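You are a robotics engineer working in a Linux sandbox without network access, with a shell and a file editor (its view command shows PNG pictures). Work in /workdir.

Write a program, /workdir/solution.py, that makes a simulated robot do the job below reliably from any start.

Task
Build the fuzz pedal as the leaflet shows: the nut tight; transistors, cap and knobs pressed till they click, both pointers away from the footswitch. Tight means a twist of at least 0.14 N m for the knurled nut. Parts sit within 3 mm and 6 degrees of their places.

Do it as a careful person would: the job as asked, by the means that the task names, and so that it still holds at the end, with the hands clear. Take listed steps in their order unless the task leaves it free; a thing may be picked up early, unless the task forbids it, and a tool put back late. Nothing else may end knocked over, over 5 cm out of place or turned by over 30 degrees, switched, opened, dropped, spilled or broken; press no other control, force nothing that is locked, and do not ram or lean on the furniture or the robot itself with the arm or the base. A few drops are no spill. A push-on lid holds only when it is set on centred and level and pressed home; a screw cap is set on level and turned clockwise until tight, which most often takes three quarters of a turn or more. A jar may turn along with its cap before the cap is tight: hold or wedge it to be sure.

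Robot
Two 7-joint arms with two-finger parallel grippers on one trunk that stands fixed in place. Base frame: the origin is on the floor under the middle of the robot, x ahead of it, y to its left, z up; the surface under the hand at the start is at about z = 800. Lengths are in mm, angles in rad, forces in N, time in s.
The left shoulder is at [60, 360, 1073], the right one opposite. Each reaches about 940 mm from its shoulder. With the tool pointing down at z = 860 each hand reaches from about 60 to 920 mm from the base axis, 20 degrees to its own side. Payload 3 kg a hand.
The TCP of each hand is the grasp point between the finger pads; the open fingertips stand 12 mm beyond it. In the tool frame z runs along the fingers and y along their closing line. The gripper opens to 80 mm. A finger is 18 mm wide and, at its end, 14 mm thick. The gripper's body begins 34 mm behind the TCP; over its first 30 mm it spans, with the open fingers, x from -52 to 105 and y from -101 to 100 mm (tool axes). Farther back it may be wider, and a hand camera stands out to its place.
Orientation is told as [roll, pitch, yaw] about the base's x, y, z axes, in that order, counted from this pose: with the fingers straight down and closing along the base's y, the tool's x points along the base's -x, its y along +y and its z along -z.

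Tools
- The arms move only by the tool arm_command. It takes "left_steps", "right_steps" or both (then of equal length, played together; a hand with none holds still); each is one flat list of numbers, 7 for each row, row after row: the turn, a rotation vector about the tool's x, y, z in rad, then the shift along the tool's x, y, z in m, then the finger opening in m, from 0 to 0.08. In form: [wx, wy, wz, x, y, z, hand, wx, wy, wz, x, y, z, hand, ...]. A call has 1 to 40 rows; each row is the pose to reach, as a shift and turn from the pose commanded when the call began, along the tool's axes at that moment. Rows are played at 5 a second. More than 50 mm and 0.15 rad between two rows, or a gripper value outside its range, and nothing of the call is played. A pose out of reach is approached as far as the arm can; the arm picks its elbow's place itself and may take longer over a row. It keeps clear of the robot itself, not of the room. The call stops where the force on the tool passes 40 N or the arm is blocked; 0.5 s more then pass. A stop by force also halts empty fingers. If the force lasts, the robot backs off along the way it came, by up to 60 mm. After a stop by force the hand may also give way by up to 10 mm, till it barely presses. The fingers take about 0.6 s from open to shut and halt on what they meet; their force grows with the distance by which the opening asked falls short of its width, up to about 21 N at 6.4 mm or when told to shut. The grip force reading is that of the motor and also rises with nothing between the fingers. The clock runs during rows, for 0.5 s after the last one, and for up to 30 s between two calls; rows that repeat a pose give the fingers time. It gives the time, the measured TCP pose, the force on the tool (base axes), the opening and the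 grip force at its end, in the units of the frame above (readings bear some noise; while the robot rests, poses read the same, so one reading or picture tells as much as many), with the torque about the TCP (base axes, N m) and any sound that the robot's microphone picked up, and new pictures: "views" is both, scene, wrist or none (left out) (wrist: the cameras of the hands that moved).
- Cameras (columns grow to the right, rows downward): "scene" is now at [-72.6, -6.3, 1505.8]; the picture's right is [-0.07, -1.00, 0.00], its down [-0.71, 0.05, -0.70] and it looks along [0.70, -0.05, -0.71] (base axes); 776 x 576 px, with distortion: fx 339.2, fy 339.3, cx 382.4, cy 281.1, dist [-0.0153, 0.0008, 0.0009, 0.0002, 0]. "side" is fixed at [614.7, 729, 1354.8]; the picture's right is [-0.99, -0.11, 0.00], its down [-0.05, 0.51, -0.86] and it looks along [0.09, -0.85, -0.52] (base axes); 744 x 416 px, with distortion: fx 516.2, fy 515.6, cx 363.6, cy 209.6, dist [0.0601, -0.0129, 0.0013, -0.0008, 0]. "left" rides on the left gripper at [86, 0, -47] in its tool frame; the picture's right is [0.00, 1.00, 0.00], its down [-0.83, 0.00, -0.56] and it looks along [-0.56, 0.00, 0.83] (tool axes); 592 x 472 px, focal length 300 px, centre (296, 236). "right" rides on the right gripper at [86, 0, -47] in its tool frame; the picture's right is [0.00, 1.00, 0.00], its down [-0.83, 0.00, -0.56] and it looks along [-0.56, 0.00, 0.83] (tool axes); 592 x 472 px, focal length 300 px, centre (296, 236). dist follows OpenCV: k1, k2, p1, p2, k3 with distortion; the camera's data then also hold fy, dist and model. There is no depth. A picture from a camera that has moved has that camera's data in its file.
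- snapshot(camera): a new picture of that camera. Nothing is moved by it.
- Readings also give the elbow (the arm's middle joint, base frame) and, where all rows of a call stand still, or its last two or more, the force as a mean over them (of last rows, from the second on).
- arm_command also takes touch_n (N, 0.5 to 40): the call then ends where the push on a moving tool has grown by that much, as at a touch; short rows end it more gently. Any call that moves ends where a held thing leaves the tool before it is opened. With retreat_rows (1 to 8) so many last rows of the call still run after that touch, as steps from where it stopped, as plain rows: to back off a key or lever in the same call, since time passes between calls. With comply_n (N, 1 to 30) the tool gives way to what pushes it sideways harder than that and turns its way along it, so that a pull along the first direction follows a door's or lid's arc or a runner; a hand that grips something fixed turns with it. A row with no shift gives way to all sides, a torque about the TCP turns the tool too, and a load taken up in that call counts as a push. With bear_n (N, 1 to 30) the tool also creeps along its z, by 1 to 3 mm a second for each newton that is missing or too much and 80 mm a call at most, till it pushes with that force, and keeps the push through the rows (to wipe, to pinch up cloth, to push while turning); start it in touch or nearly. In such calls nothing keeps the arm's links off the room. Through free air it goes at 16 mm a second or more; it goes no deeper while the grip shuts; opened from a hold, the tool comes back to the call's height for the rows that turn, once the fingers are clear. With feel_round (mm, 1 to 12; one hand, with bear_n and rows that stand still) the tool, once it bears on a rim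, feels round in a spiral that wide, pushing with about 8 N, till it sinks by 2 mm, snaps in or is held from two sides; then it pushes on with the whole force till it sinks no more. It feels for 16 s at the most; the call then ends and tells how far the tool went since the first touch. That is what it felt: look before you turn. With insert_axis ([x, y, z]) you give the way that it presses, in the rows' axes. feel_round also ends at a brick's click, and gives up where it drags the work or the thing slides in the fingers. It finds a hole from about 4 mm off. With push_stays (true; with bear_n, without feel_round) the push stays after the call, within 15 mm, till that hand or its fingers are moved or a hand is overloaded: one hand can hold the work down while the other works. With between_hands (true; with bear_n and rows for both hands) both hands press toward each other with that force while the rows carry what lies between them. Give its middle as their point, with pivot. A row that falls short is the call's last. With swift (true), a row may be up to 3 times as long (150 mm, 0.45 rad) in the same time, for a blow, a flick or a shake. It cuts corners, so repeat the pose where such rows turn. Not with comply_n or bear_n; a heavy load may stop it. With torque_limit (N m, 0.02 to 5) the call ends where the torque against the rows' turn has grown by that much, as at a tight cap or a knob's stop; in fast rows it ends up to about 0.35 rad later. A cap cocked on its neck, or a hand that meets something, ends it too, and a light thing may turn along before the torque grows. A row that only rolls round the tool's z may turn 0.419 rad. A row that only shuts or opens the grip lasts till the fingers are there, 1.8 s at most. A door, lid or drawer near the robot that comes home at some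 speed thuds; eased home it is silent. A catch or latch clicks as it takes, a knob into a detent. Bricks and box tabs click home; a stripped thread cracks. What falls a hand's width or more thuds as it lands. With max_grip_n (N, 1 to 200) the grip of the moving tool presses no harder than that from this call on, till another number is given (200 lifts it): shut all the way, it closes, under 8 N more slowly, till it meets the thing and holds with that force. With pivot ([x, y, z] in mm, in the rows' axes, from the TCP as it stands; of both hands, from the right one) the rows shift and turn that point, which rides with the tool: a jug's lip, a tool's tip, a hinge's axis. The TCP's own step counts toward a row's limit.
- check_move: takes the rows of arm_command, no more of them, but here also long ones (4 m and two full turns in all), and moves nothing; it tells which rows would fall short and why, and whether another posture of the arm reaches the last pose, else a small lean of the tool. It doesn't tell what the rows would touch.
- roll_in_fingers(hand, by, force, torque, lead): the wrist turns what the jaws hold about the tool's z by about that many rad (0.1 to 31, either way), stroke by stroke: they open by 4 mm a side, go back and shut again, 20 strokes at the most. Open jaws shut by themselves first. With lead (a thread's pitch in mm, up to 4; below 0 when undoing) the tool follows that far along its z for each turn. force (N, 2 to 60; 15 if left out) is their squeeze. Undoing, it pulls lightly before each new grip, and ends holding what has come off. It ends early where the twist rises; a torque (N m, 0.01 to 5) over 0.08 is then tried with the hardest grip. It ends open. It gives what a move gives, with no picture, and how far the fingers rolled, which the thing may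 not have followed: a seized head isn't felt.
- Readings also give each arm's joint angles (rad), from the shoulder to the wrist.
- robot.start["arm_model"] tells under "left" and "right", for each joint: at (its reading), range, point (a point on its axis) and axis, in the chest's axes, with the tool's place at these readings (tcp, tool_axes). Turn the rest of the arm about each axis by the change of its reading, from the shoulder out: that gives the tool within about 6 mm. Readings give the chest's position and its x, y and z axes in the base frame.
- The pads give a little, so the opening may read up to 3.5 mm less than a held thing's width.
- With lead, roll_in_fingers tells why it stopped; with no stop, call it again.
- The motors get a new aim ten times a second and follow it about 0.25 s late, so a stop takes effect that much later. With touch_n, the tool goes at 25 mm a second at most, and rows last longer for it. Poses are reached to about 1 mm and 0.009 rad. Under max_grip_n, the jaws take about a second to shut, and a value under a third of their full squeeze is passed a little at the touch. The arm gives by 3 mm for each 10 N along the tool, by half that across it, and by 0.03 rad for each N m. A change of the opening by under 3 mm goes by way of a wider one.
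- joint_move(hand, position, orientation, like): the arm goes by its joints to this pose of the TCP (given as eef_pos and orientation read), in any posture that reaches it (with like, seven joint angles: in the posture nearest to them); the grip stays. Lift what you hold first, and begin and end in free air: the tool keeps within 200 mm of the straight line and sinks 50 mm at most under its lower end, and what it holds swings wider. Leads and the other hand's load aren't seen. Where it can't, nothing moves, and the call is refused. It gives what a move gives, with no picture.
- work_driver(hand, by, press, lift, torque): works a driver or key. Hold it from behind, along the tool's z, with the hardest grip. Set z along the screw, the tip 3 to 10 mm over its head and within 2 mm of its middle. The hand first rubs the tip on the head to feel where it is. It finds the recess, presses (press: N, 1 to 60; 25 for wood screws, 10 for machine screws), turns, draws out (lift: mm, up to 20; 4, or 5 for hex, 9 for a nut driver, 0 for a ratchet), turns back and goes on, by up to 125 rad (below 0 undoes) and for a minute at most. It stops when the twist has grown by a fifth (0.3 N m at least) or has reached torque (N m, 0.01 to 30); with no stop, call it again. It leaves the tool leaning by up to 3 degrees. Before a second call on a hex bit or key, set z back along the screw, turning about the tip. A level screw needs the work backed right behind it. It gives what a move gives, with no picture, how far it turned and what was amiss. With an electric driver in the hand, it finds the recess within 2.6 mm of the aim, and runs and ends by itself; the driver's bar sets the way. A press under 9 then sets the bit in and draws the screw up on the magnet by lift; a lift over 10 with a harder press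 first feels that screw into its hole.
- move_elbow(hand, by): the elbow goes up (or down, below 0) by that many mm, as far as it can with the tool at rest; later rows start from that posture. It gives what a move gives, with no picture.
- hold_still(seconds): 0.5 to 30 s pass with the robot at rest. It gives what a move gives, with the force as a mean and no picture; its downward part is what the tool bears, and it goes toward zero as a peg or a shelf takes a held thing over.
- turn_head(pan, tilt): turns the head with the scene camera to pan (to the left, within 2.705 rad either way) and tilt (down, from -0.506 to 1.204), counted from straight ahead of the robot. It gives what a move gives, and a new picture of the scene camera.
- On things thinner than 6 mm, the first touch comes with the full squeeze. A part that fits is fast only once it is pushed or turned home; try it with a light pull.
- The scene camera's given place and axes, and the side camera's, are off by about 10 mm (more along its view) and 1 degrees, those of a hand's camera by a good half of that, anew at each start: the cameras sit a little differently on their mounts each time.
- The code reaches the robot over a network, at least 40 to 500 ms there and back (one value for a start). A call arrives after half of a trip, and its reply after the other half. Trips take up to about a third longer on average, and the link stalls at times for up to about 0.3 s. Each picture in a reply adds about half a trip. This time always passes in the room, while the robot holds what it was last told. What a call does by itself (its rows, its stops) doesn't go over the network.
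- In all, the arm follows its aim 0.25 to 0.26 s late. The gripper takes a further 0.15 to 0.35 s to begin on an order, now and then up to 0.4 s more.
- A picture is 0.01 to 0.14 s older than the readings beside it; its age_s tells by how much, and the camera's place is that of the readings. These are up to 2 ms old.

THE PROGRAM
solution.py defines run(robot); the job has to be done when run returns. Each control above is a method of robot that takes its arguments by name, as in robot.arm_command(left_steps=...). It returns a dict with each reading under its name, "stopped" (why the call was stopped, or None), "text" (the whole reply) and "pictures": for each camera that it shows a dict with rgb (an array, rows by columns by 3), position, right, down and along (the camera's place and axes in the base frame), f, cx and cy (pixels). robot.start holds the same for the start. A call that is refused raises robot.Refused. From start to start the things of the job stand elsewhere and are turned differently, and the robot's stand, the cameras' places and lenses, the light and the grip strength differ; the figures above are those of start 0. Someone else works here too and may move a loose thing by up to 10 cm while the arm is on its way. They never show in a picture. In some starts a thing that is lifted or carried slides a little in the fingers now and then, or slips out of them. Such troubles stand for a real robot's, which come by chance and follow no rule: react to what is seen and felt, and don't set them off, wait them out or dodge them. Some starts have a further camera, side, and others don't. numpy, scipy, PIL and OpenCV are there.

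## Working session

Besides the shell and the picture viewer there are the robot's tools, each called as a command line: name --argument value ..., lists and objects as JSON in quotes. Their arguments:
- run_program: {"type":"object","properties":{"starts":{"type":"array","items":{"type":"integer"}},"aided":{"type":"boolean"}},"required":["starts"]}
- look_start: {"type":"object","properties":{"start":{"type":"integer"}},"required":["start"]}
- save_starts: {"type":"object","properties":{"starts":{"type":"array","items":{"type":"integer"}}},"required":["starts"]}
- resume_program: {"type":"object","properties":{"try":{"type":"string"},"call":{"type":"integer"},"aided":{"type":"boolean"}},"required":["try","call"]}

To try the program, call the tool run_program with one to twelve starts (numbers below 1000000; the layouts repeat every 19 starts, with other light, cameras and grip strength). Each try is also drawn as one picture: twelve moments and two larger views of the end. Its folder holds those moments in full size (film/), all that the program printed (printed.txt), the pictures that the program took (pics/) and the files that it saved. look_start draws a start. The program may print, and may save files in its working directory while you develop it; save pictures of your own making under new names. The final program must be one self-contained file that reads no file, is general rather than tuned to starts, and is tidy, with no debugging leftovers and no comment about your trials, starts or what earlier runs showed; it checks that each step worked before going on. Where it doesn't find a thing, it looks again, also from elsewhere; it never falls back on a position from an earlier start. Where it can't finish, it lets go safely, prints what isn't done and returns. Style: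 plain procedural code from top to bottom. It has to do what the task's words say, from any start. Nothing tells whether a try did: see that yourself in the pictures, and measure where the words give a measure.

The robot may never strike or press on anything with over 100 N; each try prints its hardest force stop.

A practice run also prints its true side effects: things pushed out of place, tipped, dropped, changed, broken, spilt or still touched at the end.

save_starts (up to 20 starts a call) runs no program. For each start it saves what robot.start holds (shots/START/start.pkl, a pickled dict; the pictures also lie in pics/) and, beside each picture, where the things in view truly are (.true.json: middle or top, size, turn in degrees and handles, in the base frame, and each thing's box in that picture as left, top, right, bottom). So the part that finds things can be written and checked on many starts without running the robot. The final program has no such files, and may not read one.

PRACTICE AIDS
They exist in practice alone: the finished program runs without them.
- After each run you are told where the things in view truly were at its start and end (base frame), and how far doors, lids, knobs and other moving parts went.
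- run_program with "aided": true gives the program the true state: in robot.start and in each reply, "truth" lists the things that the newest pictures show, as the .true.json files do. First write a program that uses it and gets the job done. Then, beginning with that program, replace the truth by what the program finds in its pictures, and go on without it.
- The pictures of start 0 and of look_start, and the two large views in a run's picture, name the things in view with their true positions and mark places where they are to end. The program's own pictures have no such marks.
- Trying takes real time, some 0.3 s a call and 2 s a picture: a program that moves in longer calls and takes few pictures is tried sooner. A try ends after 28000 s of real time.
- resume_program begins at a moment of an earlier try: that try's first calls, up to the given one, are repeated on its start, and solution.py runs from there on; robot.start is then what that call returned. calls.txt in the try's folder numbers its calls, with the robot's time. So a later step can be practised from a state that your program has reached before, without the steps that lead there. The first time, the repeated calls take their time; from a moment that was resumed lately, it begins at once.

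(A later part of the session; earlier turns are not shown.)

```bash
cd /workdir && cat dev/A; W=170 dev/A 043_start308 | head -80
```

```text
#!/usr/bin/env python3
"""A run... : anomalies only"""
import sys,glob,re,os
W=int(os.environ.get('W',130))
def nums(s): return [float(x) for x in re.findall(r'-?\d+\.?\d*(?:e-?\d+)?',s)]
for r in sys.argv[1:]:
  for d in sorted(glob.glob(f'/workdir/runs/*{r}*')):
    print('==',os.path.basename(d)); out=[]; pecks=0; prev=None
    for l in open(d+'/log.txt'):
        l=re.sub(r' +',' ',l.replace('np.float64','').strip()); w=l.split(); k=w[1] if len(w)>1 else ''
        if k=='peck': pecks+=1; continue
        if pecks>5: out.append(f'{w[0]} ({pecks} pecks)')
        pecks=0
        show=k in('DROP','HARD','ASIDE','ROUTE','behind','SHOVE','shoved','set','NO','travel','END','seating','meeting','offered','taking') or (k=='STEP' and w[-1]!='0') or (k=='inspect' and 'False' in l) or (k=='plan' and 'seat' not in l) or (k=='heard:' and 'snap' not in l)
        if k=='locate':
            m=nums(re.findall(r'\[[^\]]*\]',l)[1]); off=nums(re.findall(r'\[[^\]]*\]',l)[2]); show=m[0]<.48 or m[1]<.38 or max(map(abs,off))>4
        if k=='over': m=nums(l.split('[')[1]); show=m[0]<.3 or m[-1]>2
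        if k=='down': show=float(w[-1])>2.8
        if k=='grip': show=not float(w[3])-3.5<float(w[4])<float(w[3])+2
        if k=='in': b=re.findall(r'\[[^\]]*\]',l); show=max(nums(b[2]))<.4 or max(map(abs,nums(b[0])))>2 or max(map(abs,nums(b[1])))>5
        if k=='survey': show=bool(re.search(r"[\[ ]'[a-z 12]+'[,\]]",re.sub(r'\([^)]*\)','',l))); l=re.sub(r'\([^)]*\),? ?','',l)
        if k=='assembly':
            b=re.findall(r'\[[^\]]*\]',l); show=float(w[2])<.5 or max(map(abs,nums(b[0])))>1.8
        if show: out.append(l[:W])
    print('\n'.join(out))
== 043_start308
208 ASIDE nut 9.835370978474737
226 set down nut [-48.47 -85.15 -1.05 0.56] 1.2 6
502 inspect transistor 1 [ 1.4 -2.1 -6. ] [ 9.5 -15.4 -169. ] [ 0.48 0.63 88.62 0. ] False
502 STEP fit_part transistor 1 1
526 locate transistor 1 [782.9 14.6 836.6] tilt 14 yaw -172.6 [ 0.42 0.65 73.46] off [-0. 0.1 0.7]
575 plan transistor 1 ('left', 'rest', 16.4, 15.0, 31, 13)
575 SHOVE transistor 1 left 7.6 [795. 9. 847.] [ 0.41 0.17 -0.9 ] [-45. 7. 0.]
596 behind 0.3
599 shoved stopped in row 5 (TOUCH [789. 12. 847.]
600 STEP fit_part transistor 1 2
630 assembly 0.61 [-3.6 1.7 0.4] [761.2 1.9 812. ] 1.1 1
630 plan transistor 1 ('left', 'rest', 13.2, 15.0, 25, 8)
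654 grip left 15.0 10.6 37.3
656 set down transistor 1 [-76.52 -57.5 -1.62 0.07] 2.9 94
666 STEP fit_part transistor 1 3
691 locate transistor 1 [694.9 -52.3 819.9] tilt 0 yaw 32.2 [ 0.34 0.55 33.36] off [ 4.6 6.2 -11.1]
722 locate transistor 1 [706.9 -67.6 824.4] tilt 19 yaw -6.4 [ 0.34 0.77 108.61] off [-0.5 -0.5 0.1]
742 locate transistor 1 [727.3 -27.5 832.5] tilt 49 yaw 136.5 [ 0.39 0.72 112.29] off [-0.1 -2.2 -1.2]
763 locate transistor 1 [695.8 -54.2 819.9] tilt 0 yaw 21.4 [ 0.34 0.7 68.77] off [-2.8 -4.9 -3.5]
893 locate transistor 1 [736.1 -47.1 822.2] tilt 37 yaw -40.2 [ 0.31 0.53 35.76] off [-7.9 1.4 -4.2]
936 locate transistor 1 [737.2 -47. 822.6] tilt 38 yaw -48.5 [ 0.3 0.57 39.5 ] off [-6.8 1.5 -3.9]
973 locate transistor 1 [ 952. -124.9 806.3] tilt 90 yaw 90.0 [ 0.44 0.18 -8.46] off [-0.8 0.2 0.9]
973 STEP fit_part transistor 1 4
1062 locate transistor 1 [ 951.9 -260.4 805.4] tilt 95 yaw 108.9 [0 0] off [0. 0. 0.]
1062 locate transistor 1 [ 951.8 -300.5 805.4] tilt 95 yaw -93.8 [0 0] off [0. 0. 0.]
1112 locate transistor 1 [ 952.5 -165.1 805.4] tilt 95 yaw 93.5 [ 0.45 0.15 -12.74] off [-4.8 0.4 -0.3]
1112 STEP fit_part transistor 1 5
1193 survey ['transistor 1']
1193 STEP fit_part transistor 1 6
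1262 locate transistor 1 [706.7 -67.2 823.3] tilt 29 yaw -133.3 [ 0.31 0.57 47.71] off [-0.3 -6.7 2.9]
1378 locate transistor 1 [980. 159.7 811.6] tilt 95 yaw -134.3 [ 0.38 0.12 -42.98] off [-0. 4.8 1.2]
1378 STEP fit_part transistor 1 7
1448 locate transistor 1 [747.6 98.4 850. ] tilt 46 yaw -45.4 [ 0.26 0.54 27.46] off [ 7.6 5.9 -2.6]
1525 survey ['transistor 1']
1525 STEP fit_part transistor 1 8
1607 locate transistor 1 [795.6 11.4 832.3] tilt 19 yaw -131.3 [ 0.09 0.94 74.15] off [-6. 1.5 1.2]
1640 locate transistor 1 [799. 12. 841.1] tilt 50 yaw 174.5 [ 0.06 0.9 65.14] off [-2.6 2.1 10. ]
1715 survey ['transistor 1']
1715 STEP fit_part transistor 1 9
1792 locate transistor 1 [687.4 -12.7 827.2] tilt 0 yaw 3.3 [ 0.26 0.77 64.36] off [ 1.3 11.9 3.8]
1854 survey ['transistor 1']
1854 STEP fit_part transistor 1 10
2012 locate transistor 1 [ 870.2 -179.1 810.3] tilt 171 yaw -172.8 [-0.09 0. -1.57] off [ 3.9 -1.9 -15.2]
2012 STEP fit_part transistor 1 11
2168 locate transistor 1 [ 952. -124.9 806.2] tilt 89 yaw 90.1 [0.46 0.2 0.65] off [ 0. -0.2 0.2]
2212 locate transistor 1 [995.7 342. 802.4] tilt 83 yaw 154.0 [ 0.19 0.76 68.42] off [ 0.9 5.6 -8.8]
2212 STEP fit_part transistor 1 12
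2273 locate transistor 1 [707.3 -69.4 827. ] tilt 18 yaw 64.2 [ 0.4 0.78 126.16] off [-2.8 1. -6. ]
2342 survey ['transistor 1']
2342 STEP fit_part transistor 1 13
2405 locate transistor 1 [728.1 -26.9 832.8] tilt 49 yaw 128.4 [ 0.4 0.73 114.45] off [ 6.1 -3. -0.8]
2478 survey ['transistor 1']
2514 END the transistor 1 could not be fitted set()
```

```bash
cd /workdir && cat src/80_handle.py
```

```text
# ---------------------------------------------------------------- handling the parts

HANDY = np.array([560.0, 0.0, MAT_Z])
RUN_IN = np.array([7, 2.5, 0])
NUDGES = [np.vstack([np.zeros((2, 3)), apply(spin(turn), ring_points(radius, 0, 4))])
          for radius, turn in ((0.7, 0), (1.2, 0.8), (1.0, 0))]
SLIDES = ((0, 0), (3.5, 0), (7, 0), (1.5, 0.17), (1.5, -0.17))


def squeeze(robot, hand, span):
    """Shuts the fingers gently, then fully. Tells whether they hold something of this width."""
    set_opening(robot, hand, 0, max_grip_n=6)
    follow(robot, hand, [tool_pose(hand)] * 4, max_grip_n=200)
    log('  grip', hand, span, width(hand), state['reading'][hand + '_grip_force'])  #DBG
    return max(span - 3.5, 1.5) < width(hand) < span + 2


def release(robot, hand, clearance=RELEASE):
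    """Opens the fingers and draws them up and away."""
    state['held'].pop(hand, None)
    set_opening(robot, hand, width(hand) + 1.5 + clearance)
    move(robot, hand, backed(tool_pose(hand), 35), 9)
    update_heights()


def pick(robot, name, plan):
    """Takes the part up, unless it has been moved meanwhile. Tells whether the hand holds it.

    Where a finger lands on something beside the part, it draws that outward and comes down again closer in."""
    hand, pose = plan['hand'], state['parts'][name]
    goal = pose @ plan['closing']
    if not travel(robot, hand, backed(goal, 32), plan['opening']):
        return False
    views = [photo(robot, hand)]
    seen = refine(name, pose, views, WIDE, SLIDING)
    marks, moved = agreement(name, seen, views), np.linalg.norm(middle_of(name, seen) - middle_of(name))
    log('  over', name, np.round(marks, 2), round(moved, 2))  #DBG
    dump('over', name=name, views=views, pose=seen)  #DBG
    if marks[0] < 0.3 or moved > 2:
        return False
    way = unit(goal[:3, 3] - backed(goal, 1)[:3, 3])
    approach(robot, hand, goal, (20, 9, 4, 0), 1.5, 4, way)
    log('  down', why(), state['reading'][hand + '_ft_force'], round(miss(hand, goal), 2))  #DBG
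    opening = plan['opening']
    for clearance in (7, 4):
        if miss(hand, goal) > 2.8:
            set_opening(robot, hand, opening + 14)
            opening = min(opening, plan['span'] + clearance)
            move(robot, hand, backed(tool_pose(hand), 5))
            set_opening(robot, hand, opening)
            approach(robot, hand, goal, (miss(hand, goal), 0), 1, 4, way)
            log('  down', why(), state['reading'][hand + '_ft_force'], round(miss(hand, goal), 2))  #DBG
    if miss(hand, goal) > 2.8 or not (squeeze(robot, hand, plan['span']) or (plan['use'] == 'rest' and width(hand) > 2)):
        state['misses'].append(goal)
        release(robot, hand, opening - width(hand) - 1.5)
        return False
    offset = inverse(tool_pose(hand)) @ goal
    state['held'][hand] = name, pose_of(offset[:3, 3] * [1, 0, 1], turn_of(offset) * [0, 1, 0]) @ inverse(plan['grasp'])
    bed = (modelled_heights([name]) > TABLE_Z) * (apply(pose, shape_of(name)['corners'])[:, 2].min() - 2)
    state['clutter'] = np.maximum(state['clutter'], bed * (bed > MAT_Z + 2))
    update_heights()
    move(robot, hand, backed(tool_pose(hand), 40), 7)
    return hand in state['held']


def set_down(robot, hand):
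    """Puts what the hand holds on a roomy place on the mat, not too far away; a transistor where both hands reach it."""
    name, load = state['held'][hand]
    model = shape_of(name)
    room = cv2.distanceTransform(np.uint8(np.abs(state['heights'][0] - MAT_Z) < 2), cv2.DIST_L2, 5)

    def landings(x):
        spots = apply(state['parts']['mat'], np.c_[x[:, :2], 0 * x[:, 0]])
        leaning = spin(x[:, 2]) @ pitch(x[:, 3]) @ DOWN
        corners = apply(leaning @ load, model['corners'])
        bottom = corners[..., 2].min(1)
        lowest = np.minimum(bottom, apply(leaning, finger_points(0))[..., 2].min(1) - 1.2)
        tools = pose_of(spots - np.c_[corners[..., :2].mean(1), lowest]) @ leaning
        costs = landing_costs(name, tools @ load) + 0.3 * x[:, 3] ** 2 + 0.3 * (bottom - lowest)
        costs += 0.005 * np.linalg.norm(spots - HANDY, axis=1) + 0.08 * np.maximum(model['size'].max() / 2 + 45 - room[cells(spots)], 0)
        for each in HANDS * (name in TRANSISTORS):
            costs += 0.04 * np.maximum(np.linalg.norm(spots - shoulder(each), axis=1) - 820, 0)
        return tools, costs + pose_costs(hand, tools, width(hand), width(hand) + 18)
    x, _ = minimise(lambda x: landings(x)[1], ((-80, 80), (-235, 235), (-3.5, 3.5), (-0.5, 0.85)))
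    goal = landings(x)[0][0]
    log('  set down', name, x[0].round(2), round(_, 1), round(np.degrees(tilt_of(goal @ load))))  #DBG
    if travel(robot, hand, raised(goal, 30)):
        approach(robot, hand, goal, (18, 10, -0.3), 0.8, 2.5)
    release(robot, hand, 16)


def plan_shove(name):
    """The best stroke of the shut fingers that pushes a part to a roomier and nearer place: cost, first pose, shift and hand."""
    update_heights(without=name)
    centre, corners = middle_of(name), apply(state['parts'][name], shape_of(name)['corners'])
    floor, top, radius = corners[:, 2].min(), corners[:, 2].max(), shape_of(name)['size'].max() / 2
    room = cv2.distanceTransform(np.uint8(state['heights'][0] < floor + 3), cv2.DIST_L2, 5)
    tip = box_points((-9, 9), (-14.5, 14.5), (-4.5, TIP), 2.5)

    def strokes(hand, x):
        ways, tools = spin(x[:, 0]), pose_of(turn=np.c_[x[:, 1:3], 0 * x[:, 0]]) @ spin(x[:, 3]) @ DOWN
        ahead, aside, up = np.moveaxis(apply(inverse(ways) @ tools, tip), -1, 0)
        lift = floor + 1.5 - up.min(1)
        heights = up + lift[:, None]
        weights = np.exp(ahead / 2) / (1 + np.exp(np.minimum(heights - centre[2], 30)))
        middle = np.average(aside, 1, weights)
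        breadth = np.sqrt(np.average((aside - middle[:, None]) ** 2, 1, weights))
        behind = apply(inverse(ways), corners - centre)[..., 0].min(1) - 4 - np.where(heights < top + 2, ahead, -99).max(1)
        firsts = pose_of(centre * [1, 1, 0]) @ ways @ pose_of(np.c_[behind, -middle, lift]) @ inverse(ways) @ tools
        shifts = x[:, 4:] * ways[:, :3, 0]
        farther = np.linalg.norm(centre + shifts - HANDY, axis=1) - np.linalg.norm(centre - HANDY)
        costs = limit(farther) + 0.1 * farther - 0.4 * breadth
        for share in (0, 0.5, 1):
            costs += pose_costs(hand, pose_of(share * shifts) @ firsts, 0, 0)
            costs += 0.15 * share * np.maximum(radius + 20 - room[cells(centre + share * shifts)], 0)
        return costs + 6, firsts, shifts
    plans = []
    for hand in HANDS:
        x, _ = minimise(lambda x: strokes(hand, x)[0], ((-3.5, 3.5), (-0.7, 0.7), (-0.9, 0.6), (-3.5, 3.5), (22, 55)), 16)
        plans.append((*(figure[0] for figure in strokes(hand, x)), hand))
    update_heights()
    return min(plans, key=lambda plan: plan[0])


def shove(robot, name):
    """Pushes a small part that is hard to grasp where it lies. Tells whether the fingers got behind it."""
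    if shape_of(name)['size'].max() > 60:
        return False
    cost, first, shift, hand = plan_shove(name)
    log(' SHOVE', name, hand, round(cost, 1), first[:3, 3].round(), first[:3, 2].round(2), shift.round())  #DBG
    if cost >= IMPOSSIBLE or not travel(robot, hand, raised(first, 32), 0):
        return False
    approach(robot, hand, first, (20, 9, 4, 0), 1.5, 3)
    short = tool_pose(hand)[2, 3] - first[2, 3]
    behind = short < 0.5 * shape_of(name)['size'].min()
    log('  behind', round(short, 1))  #DBG
    if behind:
        first = raised(first, (short + 1.5) * (short > 1.5))
        move(robot, hand, first)
        move(robot, hand, pose_of(shift) @ first, 2.5, touch_n=4)
        log('  shoved', why(), tool_pose(hand)[:3, 3].round())  #DBG
        state['parts'][name] = pose_of((tool_pose(hand) - first)[:3, 3] * [0.9, 0.9, 0]) @ state['parts'][name]
    move(robot, hand, raised(tool_pose(hand), 35), 9)
    return behind


def hand_over(robot, giver):
    """Passes a transistor that is held by its peg to the other hand. Returns the hand that holds it by its can, or None."""
    (name, load), taker = state['held'][giver], other_hand(giver)
    cost, grasp, span = plan_taking(taker, name)
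    grasp = spin(heading(load[2, :3]) - heading(grasp[:3, 0])) @ grasp
    up, side = -unit(load[2, :3] + grasp[:3, 2]), SIDE[giver] * unit(grasp[:3, 2] - load[2, :3])
    upright = pose_of(turn=Rotation.from_matrix([np.cross(side, up), side, up]).as_rotvec())

    def meeting_costs(x):
        meetings = pose_of(x[:, :3], x[:, 3:]) @ upright
        return (pose_costs(giver, meetings @ inverse(load), 4, 12) + pose_costs(taker, meetings @ grasp, 9, 24)
                + pose_costs(taker, meetings @ grasp @ pose_of((0, 0, -150)), 24, 24) + np.sum(x[:, 3:] ** 2, 1)
                + 0.01 * np.abs(x[:, 0] - middle_of('mat')[0]))
    x, meeting_cost = minimise(meeting_costs, ((520, 780), (-30, 30), (980, 1020), (-0.4, 0.4), (-0.4, 0.4), (-0.9, 0.9)))
    meeting = pose_of(x[0, :3], x[0, 3:]) @ upright
    log('  meeting', x[0].round(2), round(cost, 1), round(meeting_cost, 1))  #DBG
    if cost + meeting_cost > IMPOSSIBLE or not travel(robot, giver, meeting @ inverse(load)):
        return None
    views = [photo(robot, giver)]
    if travel(robot, taker, meeting @ grasp @ pose_of((0, 0, -150)), 24):
        for shift in ((0, 22, -50), (0, -22, -50), (0, 0, -32)):
            move(robot, taker, meeting @ grasp @ pose_of(shift), 20)
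            views.append(photo(robot, taker))
    pose = refine(name, tool_pose(giver) @ load, views, (6, *WIDE), (9, 9, 9, 0.5, 0.5, 0.5))
    marks = agreement(name, pose, views)
    log('  offered', (inverse(tool_pose(giver) @ load) @ pose)[:3, 2:].T.round(2).tolist(), np.round(marks, 2))  #DBG
    dump('offer', name=name, views=views, pose=pose)  #DBG
    taken = False
    if giver in state['held'] and len(views) > 1 and marks[0] > 0.35:
        approach(robot, taker, pose @ grasp, (24, 14, 8, 4, 2, 0), 1, 4, (pose @ grasp)[:3, 2])
        log('  taking', why(), round(miss(taker, pose @ grasp), 2))  #DBG
        taken = miss(taker, pose @ grasp) < 2.2 and squeeze(robot, taker, span)
    if taken:
        state['held'].pop(giver, None)
        state['held'][taker] = name, inverse(tool_pose(taker)) @ pose
    leaver = giver if taken else taker
    set_opening(robot, leaver, 24)
    move(robot, leaver, tool_pose(leaver) @ pose_of((0, 0, -150)), 12)
    travel(robot, leaver, PARKED[leaver])
    return taker if taker in state['held'] else None


def measure_load(robot, hand):
    """Corrects the pose of the held part from a picture, as it may have slid. Tells whether the picture shows it."""
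    views = [photo(robot, hand)]
    if hand not in state['held']:
        return False
    (name, load), tool = state['held'][hand], tool_pose(hand)
    spreads = (0.4, 0.2, 1.2, 0.04 if name == 'cover' else 0.01, 0.04, 0.01)
    fits = [refine(name, tool @ pose_of((0, 0, slide)) @ pitch(turn) @ load, views, (8, 5, 3, 2, 1.2, 0.7), spreads, tool)
            for slide, turn in SLIDES]
    shares = np.array([agreement(name, pose, views)[0] for pose in fits])
    pose = fits[np.argmax(shares - 0.08 * np.any(SLIDES, 1))]
    if 'knob' in name:
        turned = turn_of(inverse(pose) @ true_to_pointer(pose, views))[2]
        pose = pose @ spin(turned * (0.35 if abs(turned) < 0.09 else 1))
    log('  in hand', ((middle_of(name, pose) - middle_of(name, tool @ load)) @ tool[:3, :3]).round(2), np.degrees(turn_of(pose @ inverse(tool @ load)) @ tool[:3, :3]).round(1), np.round(shares, 2), width(hand), middle_of(name, pose).round(1), truth(name))  #DBG
    dump('held', name=name, views=views, pose=pose)  #DBG
    state['held'][hand] = name, inverse(tool) @ pose
    state['parts'][name] = pose
    return shares.max() > 0.35


def feel_for_seat(robot, hand, goal, nudges):
    """Lowers the held part till it touches. Where that is on a rim, lifts it a little and tries beside.

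    Returns how far above the goal it ends; nothing once it has clicked."""
    (name, load), clicks = state['held'][hand], state['clicks']
    step, force, near = (0.35, 2, 1.2) if name in TRANSISTORS else (0.8, 4, 2.5)
    approach(robot, hand, goal, [*(SEATS[name][3] + RUN_IN), -1.5], step, force, point=load[:3, 3])
    log('  lowered', why(), ((tool_pose(hand) @ load)[:3, 3] - (goal @ load)[:3, 3]).round(2), truth(name))  #DBG
    for nudge in nudges:
        gap = tool_pose(hand)[2, 3] - goal[2, 3]
        if gap < near or hand not in state['held'] or state['clicks'] > clicks:
            break
        move(robot, hand, pose_of(nudge) @ raised(goal, gap + 2))
        move(robot, hand, raised(tool_pose(hand), -gap - 3.5), step, touch_n=force)
        log('  peck', why(), ((tool_pose(hand) @ load)[:3, 3] - (goal @ load)[:3, 3]).round(2), truth(name))  #DBG
    return (tool_pose(hand)[2, 3] - goal[2, 3]) * (state['clicks'] == clicks)


def insert(robot, hand):
    """Sets the held part on its seat, presses it in if it is a cap or a knob, and lets go. Tells whether it went on."""
    name, load = state['held'][hand]
    entry, clicks = SEATS[name][3], state['clicks']
    (turn,), _ = minimise(lambda x: pose_costs(hand, seating_poses(name, load, x[:, 0]), width(hand) + 1, width(hand) + 1 + RELEASE),
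                          ((-3.5, 3.5),), 3)
    if _ > 3: log('  seating', name, turn.round(2), round(_, 1))  #DBG
    if not travel(robot, hand, raised(seating_poses(name, load, turn)[0], entry + 14)):
        return False
    for nudges in NUDGES:
        if not measure_load(robot, hand):
            return False
        goal = seating_poses(name, state['held'][hand][1], turn)[0]
        gap = feel_for_seat(robot, hand, goal, nudges)
        if hand not in state['held']:
            return False
        if gap < (2.5 if name in PRESSED_ON + ('nut',) else 3.5):
            break
        move(robot, hand, raised(goal, entry + 14), 4)
    else:
        return False
    if name in PRESSED_ON and state['clicks'] == clicks:
        move(robot, hand, raised(tool_pose(hand), -7), 0.6, touch_n=10)
        log('  pressed', why(), (tool_pose(hand)[:3, 3] - goal[:3, 3]).round(2))  #DBG
    if name in PRESSED_ON and state['clicks'] > clicks:
        state['fastened'].append(name)
    release(robot, hand)
    return name in state['parts']


def press_down(robot, names, force):
    """Presses with the fingertips on one part, or on two side by side. Two light pushes first let them right themselves."""
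    tops = np.array([apply(state['parts'][name], [shape_of(name)['size'] * UP])[0] for name in names])
    opening = max(np.linalg.norm(tops[0, :2] - tops[-1, :2]) - 14.5, 0)
    above = pose_of(np.r_[tops.mean(0)[:2], tops[:, 2].max() + 4]) @ spin(heading(state['parts']['base'][:3, 0]))

    def poses(x):
        return above @ pitch(x[:, 0]) @ spin(np.pi * np.round(x[:, 1])) @ DOWN @ pose_of((0, 0, -TIP))
    plans = {hand: minimise(lambda x: pose_costs(hand, poses(x), opening, opening) + 9 * x[:, 0] ** 2, ((-0.35, 0.35), (0, 1)), 3)
             for hand in HANDS}
    hand = min(HANDS, key=lambda hand: plans[hand][1])
    goal = poses(plans[hand][0])[0]
    log('  press', names, hand, plans[hand])  #DBG
    if plans[hand][1] < IMPOSSIBLE and travel(robot, hand, raised(goal, 30), opening):
        approach(robot, hand, goal, (12, 5, 0), 2, 4)
        for push, lift in ((3, 4), (6, 4), (force, 45)):
            move(robot, hand, raised(goal, -10 - 0.7 * push), 0.6, touch_n=push)
            log('  pressed', why(), (tool_pose(hand)[:3, 3] - goal[:3, 3]).round(2), state['reading'][hand + '_ft_force'])  #DBG
            move(robot, hand, raised(tool_pose(hand), lift), 7)


def roll(robot, hand, angle, step, **options):
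    """Turns the tool clockwise about its own axis. Tells whether the twist stopped it."""
    count = int(np.ceil(abs(angle) / step))
    stopped = follow(robot, hand, list(tool_pose(hand) @ spin(np.arange(1, count + 1) * angle / count)), **options)
    if options: log('   roll', round(angle, 2), options.get('torque_limit'), stopped, tool_pose(hand)[:3, 3].round(1), joints(hand)[6], state['reading'][hand + '_torque'], state['reading'][hand + '_ft_force'], width(hand))  #DBG
    return 'torque' in (stopped or '')


def turn_nut(robot, torque):
    """Runs the nut down stroke by stroke, bearing on it so that the pedal stays put. Tells whether it took this twist.

    The last stroke is slow, and goes on a little beyond the twist for a margin."""
    upright = pose_of(seat_of('nut')[:3, 3] + (15.5 - SEATS['nut'][2]) * UP) @ DOWN
    hand = min(HANDS, key=lambda hand: np.linalg.norm(upright[:3, 3] - shoulder(hand)))
    start = upright @ spin(SIDE[hand] * (solve_joints(hand, upright[None])[0][0, 6] - MIDDLE_ROLL) - 2.1)
    if not travel(robot, hand, raised(start, 35), 32):
        return False
    snug = tight = False
    for stroke in range(16):
        if approach(robot, hand, start, (12, 4, 0) if stroke == 0 else (4, 0), 2, 4) or not squeeze(robot, hand, 21.5):
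            break
        if snug:
            tight = roll(robot, hand, 0.64, 0.04, bear_n=4, torque_limit=torque)
            if tight:
                roll(robot, hand, 0.2, 0.04, bear_n=4)
            break
        begun = joints(hand)[6]
        snug = roll(robot, hand, 4.2, 0.2, bear_n=4, torque_limit=0.08)
        follow(robot, hand, list(raised(tool_pose(hand), [0, 0, 0, 6])), 32)
        for _ in range(3):
            if abs(joints(hand)[6] - begun) > 0.2:
                roll(robot, hand, SIDE[hand] * (joints(hand)[6] - begun), 0.3)
    release(robot, hand)
    return tight
```

```bash
cd /workdir && awk '$1>=330 && $1<=700' runs/043_start308/log.txt | sed 's/np.float64//g; s/  */ /g' | cut -c1-190 | head -70
```

```text
361 elbow right [ 20. -77. 19.] [ 11. -38. 4.] 1.1 1.4 [ 0.82 0.72 -0.76] [ 0.58 0.62 -0.4 ]
364 locate transistor 1 [ 847.9 -241.3 819.9] tilt 0 yaw 144.3 [ 0.75 0.8 225.53] off [ 0. 0.2 -0. ] 
364 dump 9 locate real 788
364 plan transistor 1 ('right', 'seat', 2.8, 9.2, 23, 27)
373 over transistor 1 [ 0.68 0.75 48.47 0. ] 0.22
373 dump 10 over real 796
379 down None [0.7, 0.5, -0.4] 1.15
384 grip right 9.2 9.0 13.8
394 in hand [-0.02 0.07 0.16] [-0.1 2. 0.1] [0.53 0.53 0.28 0.56 0.41] 8.9 [781.1 14.6 859.9] 
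394 dump 11 held real 815
399 lowered stopped in row 7 (TOUCH [-0. -0.2 1.47] 
403 peck stopped in row 10 TOUCH [-0.24 -0.08 0.86] 
412 elbow right [ 14. 175. 35.] [12. 52. 3.] 0.6 1.5 [ 0.39 -1.02 -0.47] [-0.07 -0.9 -0.15]
426 elbow left [-38. -64. 24.] [-17. -29. 5.] 0.5 1.5 [0.08 0.97 0.7 ] [0.3 0.87 0.3 ]
428 assembly 0.59 [ 0.5 -0.1 0.2] [765.1 0.3 812. ] -0.2 4 
428 inspect board [0.5 0.8 0.9] [-0.4 0.2 0. ] [ 0.65 0.79 1577.71 0.15] True 
428 inspect transistor 1 [ 0. -0.3 2.2] [ 4.6 -0.4 -166.1] [ 0.68 0.73 166.04 0. ] True 
428 dump 12 inspect real 856
428 STEP fit_part transistor 2 0
456 elbow right [-29. 54. 8.] [-22. 41. 5.] 1.1 1.2 [0.14 0.67 0.42] [0.22 0.65 0.32]
456 locate transistor 2 [655.9 -49.6 808. ] tilt 0 yaw -58.2 [ 0.74 0.74 190.28] off [ 0.1 -0.4 0. ] 
456 dump 13 locate real 876
456 plan transistor 2 ('right', 'seat', 0.6, 9.2, 23, 6)
465 over transistor 2 [ 0.67 0.72 44.9 0.17] 0.15
465 dump 14 over real 885
470 down None [0.7, 0.9, 0.4] 0.58
474 grip right 9.2 8.7 8.0
482 in hand [-0.08 0.02 -1.08] [ 0. 1.8 -0. ] [0.68 0.28 0.35 0.28 0.33] 8.7 [783.1 -12.7 860. ] 
482 dump 15 held real 902
489 lowered stopped in row 11 TOUCH [-0.22 -0.45 0.67] 
502 assembly 0.79 [-0. 0.1 -0.2] [765. 0.3 812. ] -0.2 1 
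502 inspect board [ 0.4 0.4 -0.1] [ 0.1 0.2 -0.1] [ 0.76 0.78 1756.68 0.01] True 
502 inspect transistor 1 [ 1.4 -2.1 -6. ] [ 9.5 -15.4 -169. ] [ 0.48 0.63 88.62 0. ] False 
502 inspect transistor 2 [-0.4 0.5 0.4] [ 1.1 0.4 -9. ] [ 0.66 0.8 177.33 0. ] True 
502 dump 16 inspect real 924
502 STEP fit_part transistor 1 1
511 elbow right [-24. -65. 5.] [-19. -52. 3.] 0.4 1.0 [-0.55 -0.9 0.2 ] [-0.5 -0.89 0.16]
526 locate transistor 1 [782.9 14.6 836.6] tilt 14 yaw -172.6 [ 0.42 0.65 73.46] off [-0. 0.1 0.7] 
526 dump 17 locate real 942
537 dump 18 search real 951
537 spot transistor 1 [775. 7. 832.] 95 [ 0.77 0.72 156.18]
537 spot transistor 1 [693. 25. 820.] 22 [ 0.24 0.94 99.09]
537 spot transistor 1 [693. -14. 822.] 0 [ 0.28 0.94 55.09]
561 locate transistor 1 [774. 6.6 832.4] tilt 95 yaw 171.1 [ 0.72 0.76 150.17] off [-1. -0.7 -0. ] 
561 dump 19 locate real 975
575 assembly 0.67 [-0.2 -0.1 0.2] [764.8 0.2 812. ] -0.1 1 
575 inspect board [0.4 0.7 0.6] [-0.3 0.1 -0.1] [ 0.7 0.79 1689.82 0.17] True 
575 inspect transistor 2 [0.4 0.4 1.1] [ 0.4 -1.5 -6.9] [ 0.72 0.79 193.78 0. ] True 
575 dump 20 inspect real 986
575 plan transistor 1 ('left', 'rest', 16.4, 15.0, 31, 13)
575 SHOVE transistor 1 left 7.6 [795. 9. 847.] [ 0.41 0.17 -0.9 ] [-45. 7. 0.]
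596 behind 0.3
599 shoved stopped in row 5 (TOUCH [789. 12. 847.]
600 STEP fit_part transistor 1 2
614 locate transistor 1 [769.2 6.6 832.5] tilt 95 yaw 86.1 [ 0.65 0.75 131.73] off [ 0.7 -2.3 0. ] 
614 dump 21 locate real 1030
630 assembly 0.61 [-3.6 1.7 0.4] [761.2 1.9 812. ] 1.1 1 
630 inspect board [-0.8 0.1 0.8] [0.1 0.1 2. ] [ 0.71 0.76 1588.77 0.22] True 
630 inspect transistor 2 [0. 0.4 1.2] [ 0.5 -0.8 -11. ] [ 0.71 0.74 181.38 0. ] True 
630 dump 22 inspect real 1041
630 plan transistor 1 ('left', 'rest', 13.2, 15.0, 25, 8)
644 over transistor 1 [ 0.63 0.78 42.28 0.68] 0.8
644 dump 23 over real 1054
649 down None [0.9, 0.6, 1.0] 0.83
654 grip left 15.0 10.6 37.3
656 set down transistor 1 [-76.52 -57.5 -1.62 0.07] 2.9 94
666 STEP fit_part transistor 1 3
674 elbow left [ 14. -71. 6.] [ 12. -62. 4.] 0.5 1.1 [ 0.02 -0.9 -0.21] [-0.02 -0.89 -0.18]
680 elbow right [-28. 64. 13.] [-17. 38. 5.] 0.7 1.3 [0.01 0.74 0.51] [0.17 0.7 0.3 ]
689 elbow right [-37. 73. 19.] [-17. 36. 3.] 1.2 1.4 [-0.03 0.78 0.64] [0.2 0.69 0.32]
```

```bash
cd /workdir && cat src/65_track.py
```

```text
# ---------------------------------------------------------------- keeping track of the parts

# In the leaflet's order: what each part sits on, its pose there, how much higher it rests before it is
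# pressed or screwed home, and the height above that from which it has to be well centred.
SEATS = {'board': ('base', pose_of((BOARD_X, 0, 14.1)), 0, 9),
         'transistor 1': ('board', pose_of((SOCKET_X, PAIR_Y[0], 3)), 5, 2.5),
         'transistor 2': ('board', pose_of((SOCKET_X, PAIR_Y[1], 3)), 5, 2.5),
         'battery': ('base', pose_of((CRADLE_X, -0.3, 7.9)) @ spin(np.pi / 2), 0, 7),
         'cover': ('base', pose_of((0, 0, COVER_Z)), 0, 14),
         'nut': ('base', pose_of((SWITCH_X, 0, 42)), 6, 6),
         'cap': ('base', pose_of((SWITCH_X, 0, 60)), 1, 8),
         'cream knob': ('board', pose_of((POT_X, PAIR_Y[0], 29.9)), 1, 10),
         'blue knob': ('board', pose_of((POT_X, PAIR_Y[1], 29.9)), 1, 10)}
TRANSISTORS = ('transistor 1', 'transistor 2')
PRESSED_ON = ('cap', 'cream knob', 'blue knob')
ANY_TURN = TRANSISTORS + ('nut', 'cap')
SEARCH_ORDER = ('base', 'cover', 'board', 'blue knob', 'cream knob', 'nut', 'cap', 'battery') + TRANSISTORS
STATIONS = ((-30, -130, 0), (130, -130, 0), (130, 170, 0), (-30, 170, 0))
PLAY = (0.3, 0.3, 0.05, 0.003, 0.003, 0.01)


def seat_of(name):
    """Where the part rests when it is set on, before any pressing or screwing."""
    host, pose, loose, _ = SEATS[name]
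    return state['parts'][host] @ raised(pose, loose)


def doubts_at(name, place):
    """How often a close look has failed to show such a part at this place."""
    return sum(model is shape_of(name) and np.linalg.norm(doubted - place) < 14 for model, doubted in state['doubts'])


def find(name, views, around=None):
    """Searches these pictures for a part, on the whole bench or round one place, and there on the pedal too.

    Places far from the mat or where a close look has failed count less, and so do leaning poses."""
    state['parts'].pop(name, None)
    update_heights()
    others = [other for other in state['parts'] if other != 'mat']
    if around is None:
        spots = colour_spots(name, views, apply(state['parts']['mat'], [(50, 0, 0)])[0], (220, 420), 24, others)
    else:
        spots = colour_spots(name, views, around, (150, 150), 8, [other for other in others if shape_of(other)['size'].max() < 30])
    best, found = 0.42, None
    for rank, spot in enumerate(spots):
        pose, marks = fit_at(name, spot, best_views(name, spot[:3, 3], views))
        place = middle_of(name, pose)
        leaning = min(tilt_of(pose), abs(tilt_of(pose) - LYING)) > 0.2
        remote = max(np.linalg.norm(place - middle_of('mat')) - 320, 0)
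        score = min(marks[0], 0.35 + marks[1]) - 0.1 * doubts_at(name, place) - 0.06 * leaning - 0.001 * remote
        log('   spot', name, place.round(), int(np.degrees(tilt_of(pose))), np.round(marks, 2))  #DBG
        if score > best and all(np.linalg.norm(middle_of(other) - place) > 8 for other in others):
            best, found = score, pose
        if best > 0.68 - 0.005 * rank:
            break
    if found is not None:
        state['parts'][name] = found
    return found is not None


def survey(robot, earlier=()):
    """Looks over the whole bench and finds all parts that aren't fitted yet. Returns the pictures.

    Earlier pairs of the same scene serve to calibrate the cameras and to complete the map."""
    pairs = list(earlier)
    for station in apply(state['parts']['mat'], STATIONS):
        pairs += look(robot, station + state['random'].uniform(-30, 30, 3) * [1, 1, 0] * (not earlier), 235)
    views = sum(pairs, [])
    if earlier:
        calibrate(views)
        for view in views:
            view.pop('layer', None)
    wanted = [name for name in SEARCH_ORDER if name not in state['fitted'] or name not in state['parts']]
    for name in wanted:
        state['parts'].pop(name, None)
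    for name in wanted:
        find(name, views)
    if earlier:
        state['clutter'][:] = 0
    note_clutter(pairs)
    log('survey', [(name[:4], *middle_of(name).round().astype(int), int(np.degrees(tilt_of(state['parts'][name])))) if name in state['parts'] else name for name in wanted])  #DBG
    dump('survey', pairs=pairs)  #DBG
    return views


def look_closely(robot, name):
    """Measures the pose of a loose part. Tells whether it is where it was thought to be.

    A transistor has to show more clearly on the pedal, where much is like it. Where the search keeps coming
    back to a free place of the right colour, fainter edges will do."""
    known, centre = state['parts'][name], middle_of(name)
    pairs = look(robot, centre, 115 + 0.35 * shape_of(name)['size'].max(), name)
    views = sum(pairs, [])
    pose, marks = known, (0, 0)
    update_heights(without=name)
    for _ in range(2 * (len(pairs) == 2)):
        start = middle_of(name, pose)
        pose, marks = fit_at(name, pose_of(start) @ spin(heading(pose[:3, 0])), views, pose)
        if np.linalg.norm(middle_of(name, pose) - start) < 3:
            break
    log(' locate', name, middle_of(name, pose).round(1), 'tilt', int(np.degrees(tilt_of(pose))), 'yaw', round(np.degrees(heading(pose[:3, 0])), 1), np.round(marks, 2), 'off', (middle_of(name, pose) - centre).round(1), truth(name))  #DBG
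    dump('locate', name=name, pairs=pairs, pose=pose)  #DBG
    aboard = state['support'][cells(middle_of(name, pose))] > MAT_Z + 1
    leeway = -0.06 * (name in TRANSISTORS) if aboard else 0.035 * min(doubts_at(name, centre), 2) * (marks[1] > 0.5)
    if marks[0] < 0.48 - leeway or marks[1] < 0.38:
        return False
    state['parts'][name] = true_to_pointer(pose, views) if 'knob' in name and tilt_of(pose) < 0.1 else pose
    note_clutter(pairs, centre)
    return True


def doubt(name):
    """Gives up the place where the part was thought to be."""
    state['doubts'].append((shape_of(name), middle_of(name)))
    del state['parts'][name]


def locate(robot, name):
    """Finds a loose part: where it was, else round the place where it was last seen, else anywhere on the bench."""
    if name in state['parts']:
        if look_closely(robot, name):
            return True
        state['last seen'][name] = middle_of(name)
        doubt(name)
    for around in [state['last seen'][name], None] if name in state['last seen'] else [None]:
        views = survey(robot) if around is None else sum(look(robot, np.r_[around[:2], MAT_Z], 235), [])
        dump('search', name=name, views=views, pose=pose_of(around)) if around is not None else 0  #DBG
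        for _ in range(3):
            if name not in state['parts'] and not find(name, views, around):
                break
            if look_closely(robot, name):
                return True
            doubt(name)
    return False


def sits(name):
    """Whether the part's measured pose is that of its seat."""
    offset = inverse(seat_of(name)) @ state['parts'][name]
    turn = tilt_of(offset) / 2 if name in ANY_TURN else np.linalg.norm(turn_of(offset))
    leeway = 1.5 if name in TRANSISTORS and not is_home(name) else 2.5
    return np.linalg.norm(offset[:2, 3]) < leeway and offset[2, 3] < 2.5 and turn < 0.09


def is_home(name):
    """Whether the part has gone down most of the way that it is to be pressed or screwed."""
    return (inverse(seat_of(name)) @ state['parts'][name])[2, 3] < 2.3 - SEATS[name][2]


def measure_fitted(name, views):
    """Renews the pose of a part on the pedal. Tells whether it sits in its place, as far as these pictures can show."""
    known, model = state['parts'][name], shape_of(name)
    if not any(in_sight(view, apply(known, model['corners']), name).mean() > 0.25 for view in views):
        return True
    fits = [refine(name, raised(known, -drop), views, WIDE) for drop in {0, SEATS[name][2]}]
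    pose, marks = max(((pose, agreement(name, pose, views)) for pose in fits), key=lambda fit: fit[1][2])
    state['parts'][name] = true_to_pointer(pose, views) if 'knob' in name else pose
    offset = inverse(seat_of(name)) @ state['parts'][name]
    log(' inspect', name, offset[:3, 3].round(1), np.degrees(turn_of(offset)).round(1), np.round(marks, 2), sits(name), truth(name))  #DBG
    if marks[0] < 0.45 or not sits(name):
        return False
    if not SEATS[name][2]:
        state['parts'][name] = seat_of(name) @ pose_of(offset[:3, 3] * [1, 1, 0], turn_of(offset) * UP)
    return True


def measure_pedal(views, closed):
    """Renews the pose of the base with all that is fitted to it. If it has been moved, it is sought farther off."""
    parts, model, known = state['parts'], 'base and cover' if closed else 'base', state['parts']['base']
    riders = {name: inverse(known) @ parts[name] for name in state['fitted']}
    fits = []
    for extent, reaches in ((0, (9, 6)), (0, ()), (12, (9, 6)), (100, (9, 6))):
        pose = known
        for name in riders:
            del parts[name]
        for size, turn in ((extent, 0.6), (12, 0.1)) * (extent > 0):
            steps = np.arange(-size, size + 1, 3)
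            pose = search(model, pose @ spin(np.arange(-turn, turn + 0.01, 0.05)), grid_of(steps, steps, [0]), views[::2], 3)[0]
        parts.update({name: pose @ rider for name, rider in riders.items()})
        pose = refine(model, pose, views, reaches + WIDE, LEVEL)
        fits.append((min(agreement(model, pose, views)[:2]) - 0.05 * (extent > 0), pose))
        if fits[-1][0] > 0.6:
            break
    _, pose = max(fits, key=lambda fit: fit[0])
    parts.update({name: raised(pose, MAT_Z - pose[2, 3]) @ rider for name, rider in riders.items()})
    log(' assembly', np.round(_, 2), (pose[:3, 3] - known[:3, 3]).round(1), parts['base'][:3, 3].round(1), round(np.degrees(heading(pose[:3, 0])), 1), len(fits), truth('base'))  #DBG
    if closed:
        parts['board'] = refine('board', parts['board'], views, WIDE, PLAY)


def inspect(robot, *names):
    """Renews the pedal's pose from a close look. The named parts, and those that lie loose in the open pedal,
    count as fitted only if they sit in their places."""
    fitted = state['fitted']
    views = sum(look(robot, np.mean([middle_of(name) for name in ('base',) + names[:1]], 0), 150, *names[:1]), [])
    closed = 'cover' in fitted + list(names)
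    measure_pedal(views, closed)
    for name in SEATS:
        if name in names or (name in fitted and name not in state['fastened'] and not closed):
            if name in fitted:
                fitted.remove(name)
            if measure_fitted(name, views):
                fitted.append(name)
    dump('inspect', name=(names or ('base',))[0], views=views, pose=state['parts'][(names or ('base',))[0]])  #DBG
    update_heights()
```

```bash
cd /workdir && cat dev/v2.py; cat dev/off.py; R=30 S=5 python3 dev/v2.py 043_start308:11 043_start308:12 043_start308:15 043_start308:16
```

```text
exec(open('/workdir/dev/off.py').read())
ims=[]
R=float(os.environ.get('R',25)); S=int(os.environ.get('S',300))
for a in sys.argv[1:]:
    run,k=a.split(':'); d=undump(dfile('*'+run,int(k))); name,pose=d['name'],d['pose']; c=middle_of(name,pose)
    state['parts'].pop(name,None)
    for v in d['views'][:4]:
        ims.append(draw2(v,[(name,pose)]*(len(ims)%2),c,R,S))
        print(a,name,c.round(),v['hand'],int(np.linalg.norm(camera(v)[:3,3]-c)),np.round(agreement(name,pose,[v]),2))
tile(ims,4)
import pickle,glob,sys,time,json,os,re
log=print
def dump(*a,**k): pass
def truth(*a): return ''
for _f in sorted(glob.glob('/workdir/src/[0-8]*.py')): exec(compile(open(_f).read(),_f,'exec'))
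class Rb: pass
def load(n):
    f=glob.glob(f'/workdir/runs/02[34]_start{n}/survey.pkl')[0]
    d=pickle.load(open(f,'rb')); r=Rb(); r.start=d['start']; start_state(r)
    d['low']=[p for p in d['low'] if len(p)==2]
    c=f'/workdir/dev/cache/cal{n}.pkl'
    if os.path.exists(c): state['correction']=pickle.load(open(c,'rb'))
    for p in d['high']+d['low']:
        for v in p:
            T=v['given']@inverse(CAMERA_MOUNT); v.setdefault('nearest',135)
            v.setdefault('fingers',[T@spin(a)@pose_of((0,v['opening']/2,0)) for a in (0,np.pi)])
    return d
def true_things(n):
    T={}
    for f in glob.glob(f'/workdir/shots/{n%19}/pics/*.true.json'):
        for x in json.load(open(f))['things']: T[(x['name'],tuple(x['centre']))]=x
    return list(T.values())
ALL=[3,95,97,99,100,101,102,105,107,109,110,111,113]
def tile(ims,cols,out='/workdir/dev/m.png'):
    h=max(i.shape[0] for i in ims)+2;w=max(i.shape[1] for i in ims)+2
    W=np.zeros(((len(ims)+cols-1)//cols*h,cols*w,3),np.uint8)
    for k,i in enumerate(ims): W[k//cols*h:k//cols*h+i.shape[0],k%cols*w:k%cols*w+i.shape[1]]=i
    cv2.imwrite(out,W[:,:,::-1])
KIND={'pedal base':'base','fuzz circuit board':'board','pedal cover':'cover','nine volt battery':'battery','germanium transistor':'transistor','knurled nut':'nut','footswitch cap':'cap','pointer knob':'knob'}
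def true_pose(t,kind):
    m=SHAPES[kind]; yaw=np.radians(t['yaw']+(0 if kind=='battery' else 90))
    P=pose_of(t['centre'])@spin(yaw+(np.pi if kind=='battery' else 0))@pose_of(-m['middle'])
    return P
def draw(v,model,pose,size=200,pad=1.5,edges=True):
    c=project(v,apply(pose,model['corners'])); mid=(c.min(0)+c.max(0))/2; r=np.ptp(c,axis=0).max()/2*pad; s=size/2/r
    M=np.array([[-s,0,size/2+s*mid[0]],[0,-s,size/2+s*mid[1]]])
    im=cv2.warpAffine(v['rgb'],M,(size,size),flags=cv2.INTER_CUBIC); im=(255*(im/255.)**0.8).astype(np.uint8)
    if edges:
        for p in project(v,apply(pose,outline(model,eye_in(pose,v))[0]))@M[:,:2].T+M[:,2]:
            x,y=np.round(p).astype(int)
            if 0<=x<size and 0<=y<size: im[y:y+1+(s>3),x:x+1+(s>3)]=(255,0,255)
    return im
cv2.setNumThreads(1)
NEW=[116,120,126,128,132]
def load2(n):
    d=pickle.load(open(glob.glob(f'/workdir/runs/02[67]_start{n}/survey.pkl')[0],'rb')); r=Rb(); r.start=d['start']; start_state(r)
    state['correction']=d['correction']; c=f'/workdir/dev/cache/mat{n}.pkl'
    if not os.path.exists(c):
        find_mat(sum(d['high'],[])); pickle.dump((state['parts'],state['tint']),open(c,'wb'))
    state['parts'],state['tint']=pickle.load(open(c,'rb'))
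    for t,_ in d['close']:
        if KIND[t['name']] in ('base','cover'): state['parts'][KIND[t['name']]]=true_pose(t,KIND[t['name']])
    return d
def name_of(t,pairs):
    k=KIND[t['name']]
    if k!='knob': return k
    v=pairs[0][0]; c=sample(v['rgb'],project(v,t['centre']+ring_points(4,2,12)))
    return 'blue knob' if likeness(c,v['hand'],'blue').mean()>0.3 else 'cream knob'
import gzip
def undump(f):
    d=pickle.load(gzip.open(f,'rb'))
    def fat(x):
        if isinstance(x,list): return [fat(y) for y in x]
        if isinstance(x,dict) and 'jpg' in x: return {**x,'rgb':np.ascontiguousarray(cv2.imdecode(x['jpg'],1)[:,:,::-1])}
        return x
    state.clear(); state.update(d['state']); state['clutter']=np.kron(state['clutter']/10,np.ones((2,2))).astype(np.float32); state['doubts']=[]; state['random']=np.random.default_rng(0)
    d={k:fat(v) for k,v in d.items()}
    if 'pairs' in d: d['views']=sum(d['pairs'],[])
    return d
def dfile(run,k): return glob.glob(f'/workdir/runs/{run}/d{k:03d}_*.pkl')[0]
def draw2(v,items,centre,r,size=400):
    mid=project(v,[centre])[0]; s=size/2/(r*300/np.linalg.norm(camera(v)[:3,3]-centre))
    M=np.array([[-s,0,size/2+s*mid[0]],[0,-s,size/2+s*mid[1]]])
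    im=cv2.warpAffine(v['rgb'],M,(size,size),flags=cv2.INTER_CUBIC); im=(255*(im/255.)**0.8).astype(np.uint8)
    for name,pose in items:
        for p in project(v,apply(pose,shown_edges(v,name,pose)[0]))@M[:,:2].T+M[:,2]:
            x,y=np.round(p).astype(int)
            if 0<=x<size and 0<=y<size: im[y:y+2,x:x+2]=(255,0,255)
    return im
043_start308:11 transistor 1 [781.  15. 860.] right 104 [ 0.54  0.69 24.89  0.62]
043_start308:12 transistor 1 [782.  15. 844.] left 144 [ 0.69  0.64 38.64  0.  ]
043_start308:12 transistor 1 [782.  15. 844.] left 142 [ 0.55  0.68 31.64  0.  ]
043_start308:12 transistor 1 [782.  15. 844.] left 133 [ 0.62  0.78 38.75  0.  ]
043_start308:12 transistor 1 [782.  15. 844.] left 134 [ 0.73  0.72 44.41  0.  ]
043_start308:15 transistor 2 [783. -13. 860.] right 107 [ 0.65  0.37 12.54  0.3 ]
043_start308:16 transistor 2 [782. -13. 842.] right 153 [ 0.54  0.75 34.44  0.  ]
043_start308:16 transistor 2 [782. -13. 842.] right 154 [ 0.59  0.79 41.83  0.  ]
043_start308:16 transistor 2 [782. -13. 842.] right 151 [ 0.74  0.73 45.33  0.  ]
043_start308:16 transistor 2 [782. -13. 842.] right 147 [ 0.65  0.75 40.48  0.  ]
```

View /workdir/dev/m.png

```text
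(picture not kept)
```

```bash
cd /workdir && R=30 S=330 python3 dev/v2.py 043_start308:12 043_start308:11 043_start308:15 043_start308:16 >/dev/null
```

```text
(no output)
```

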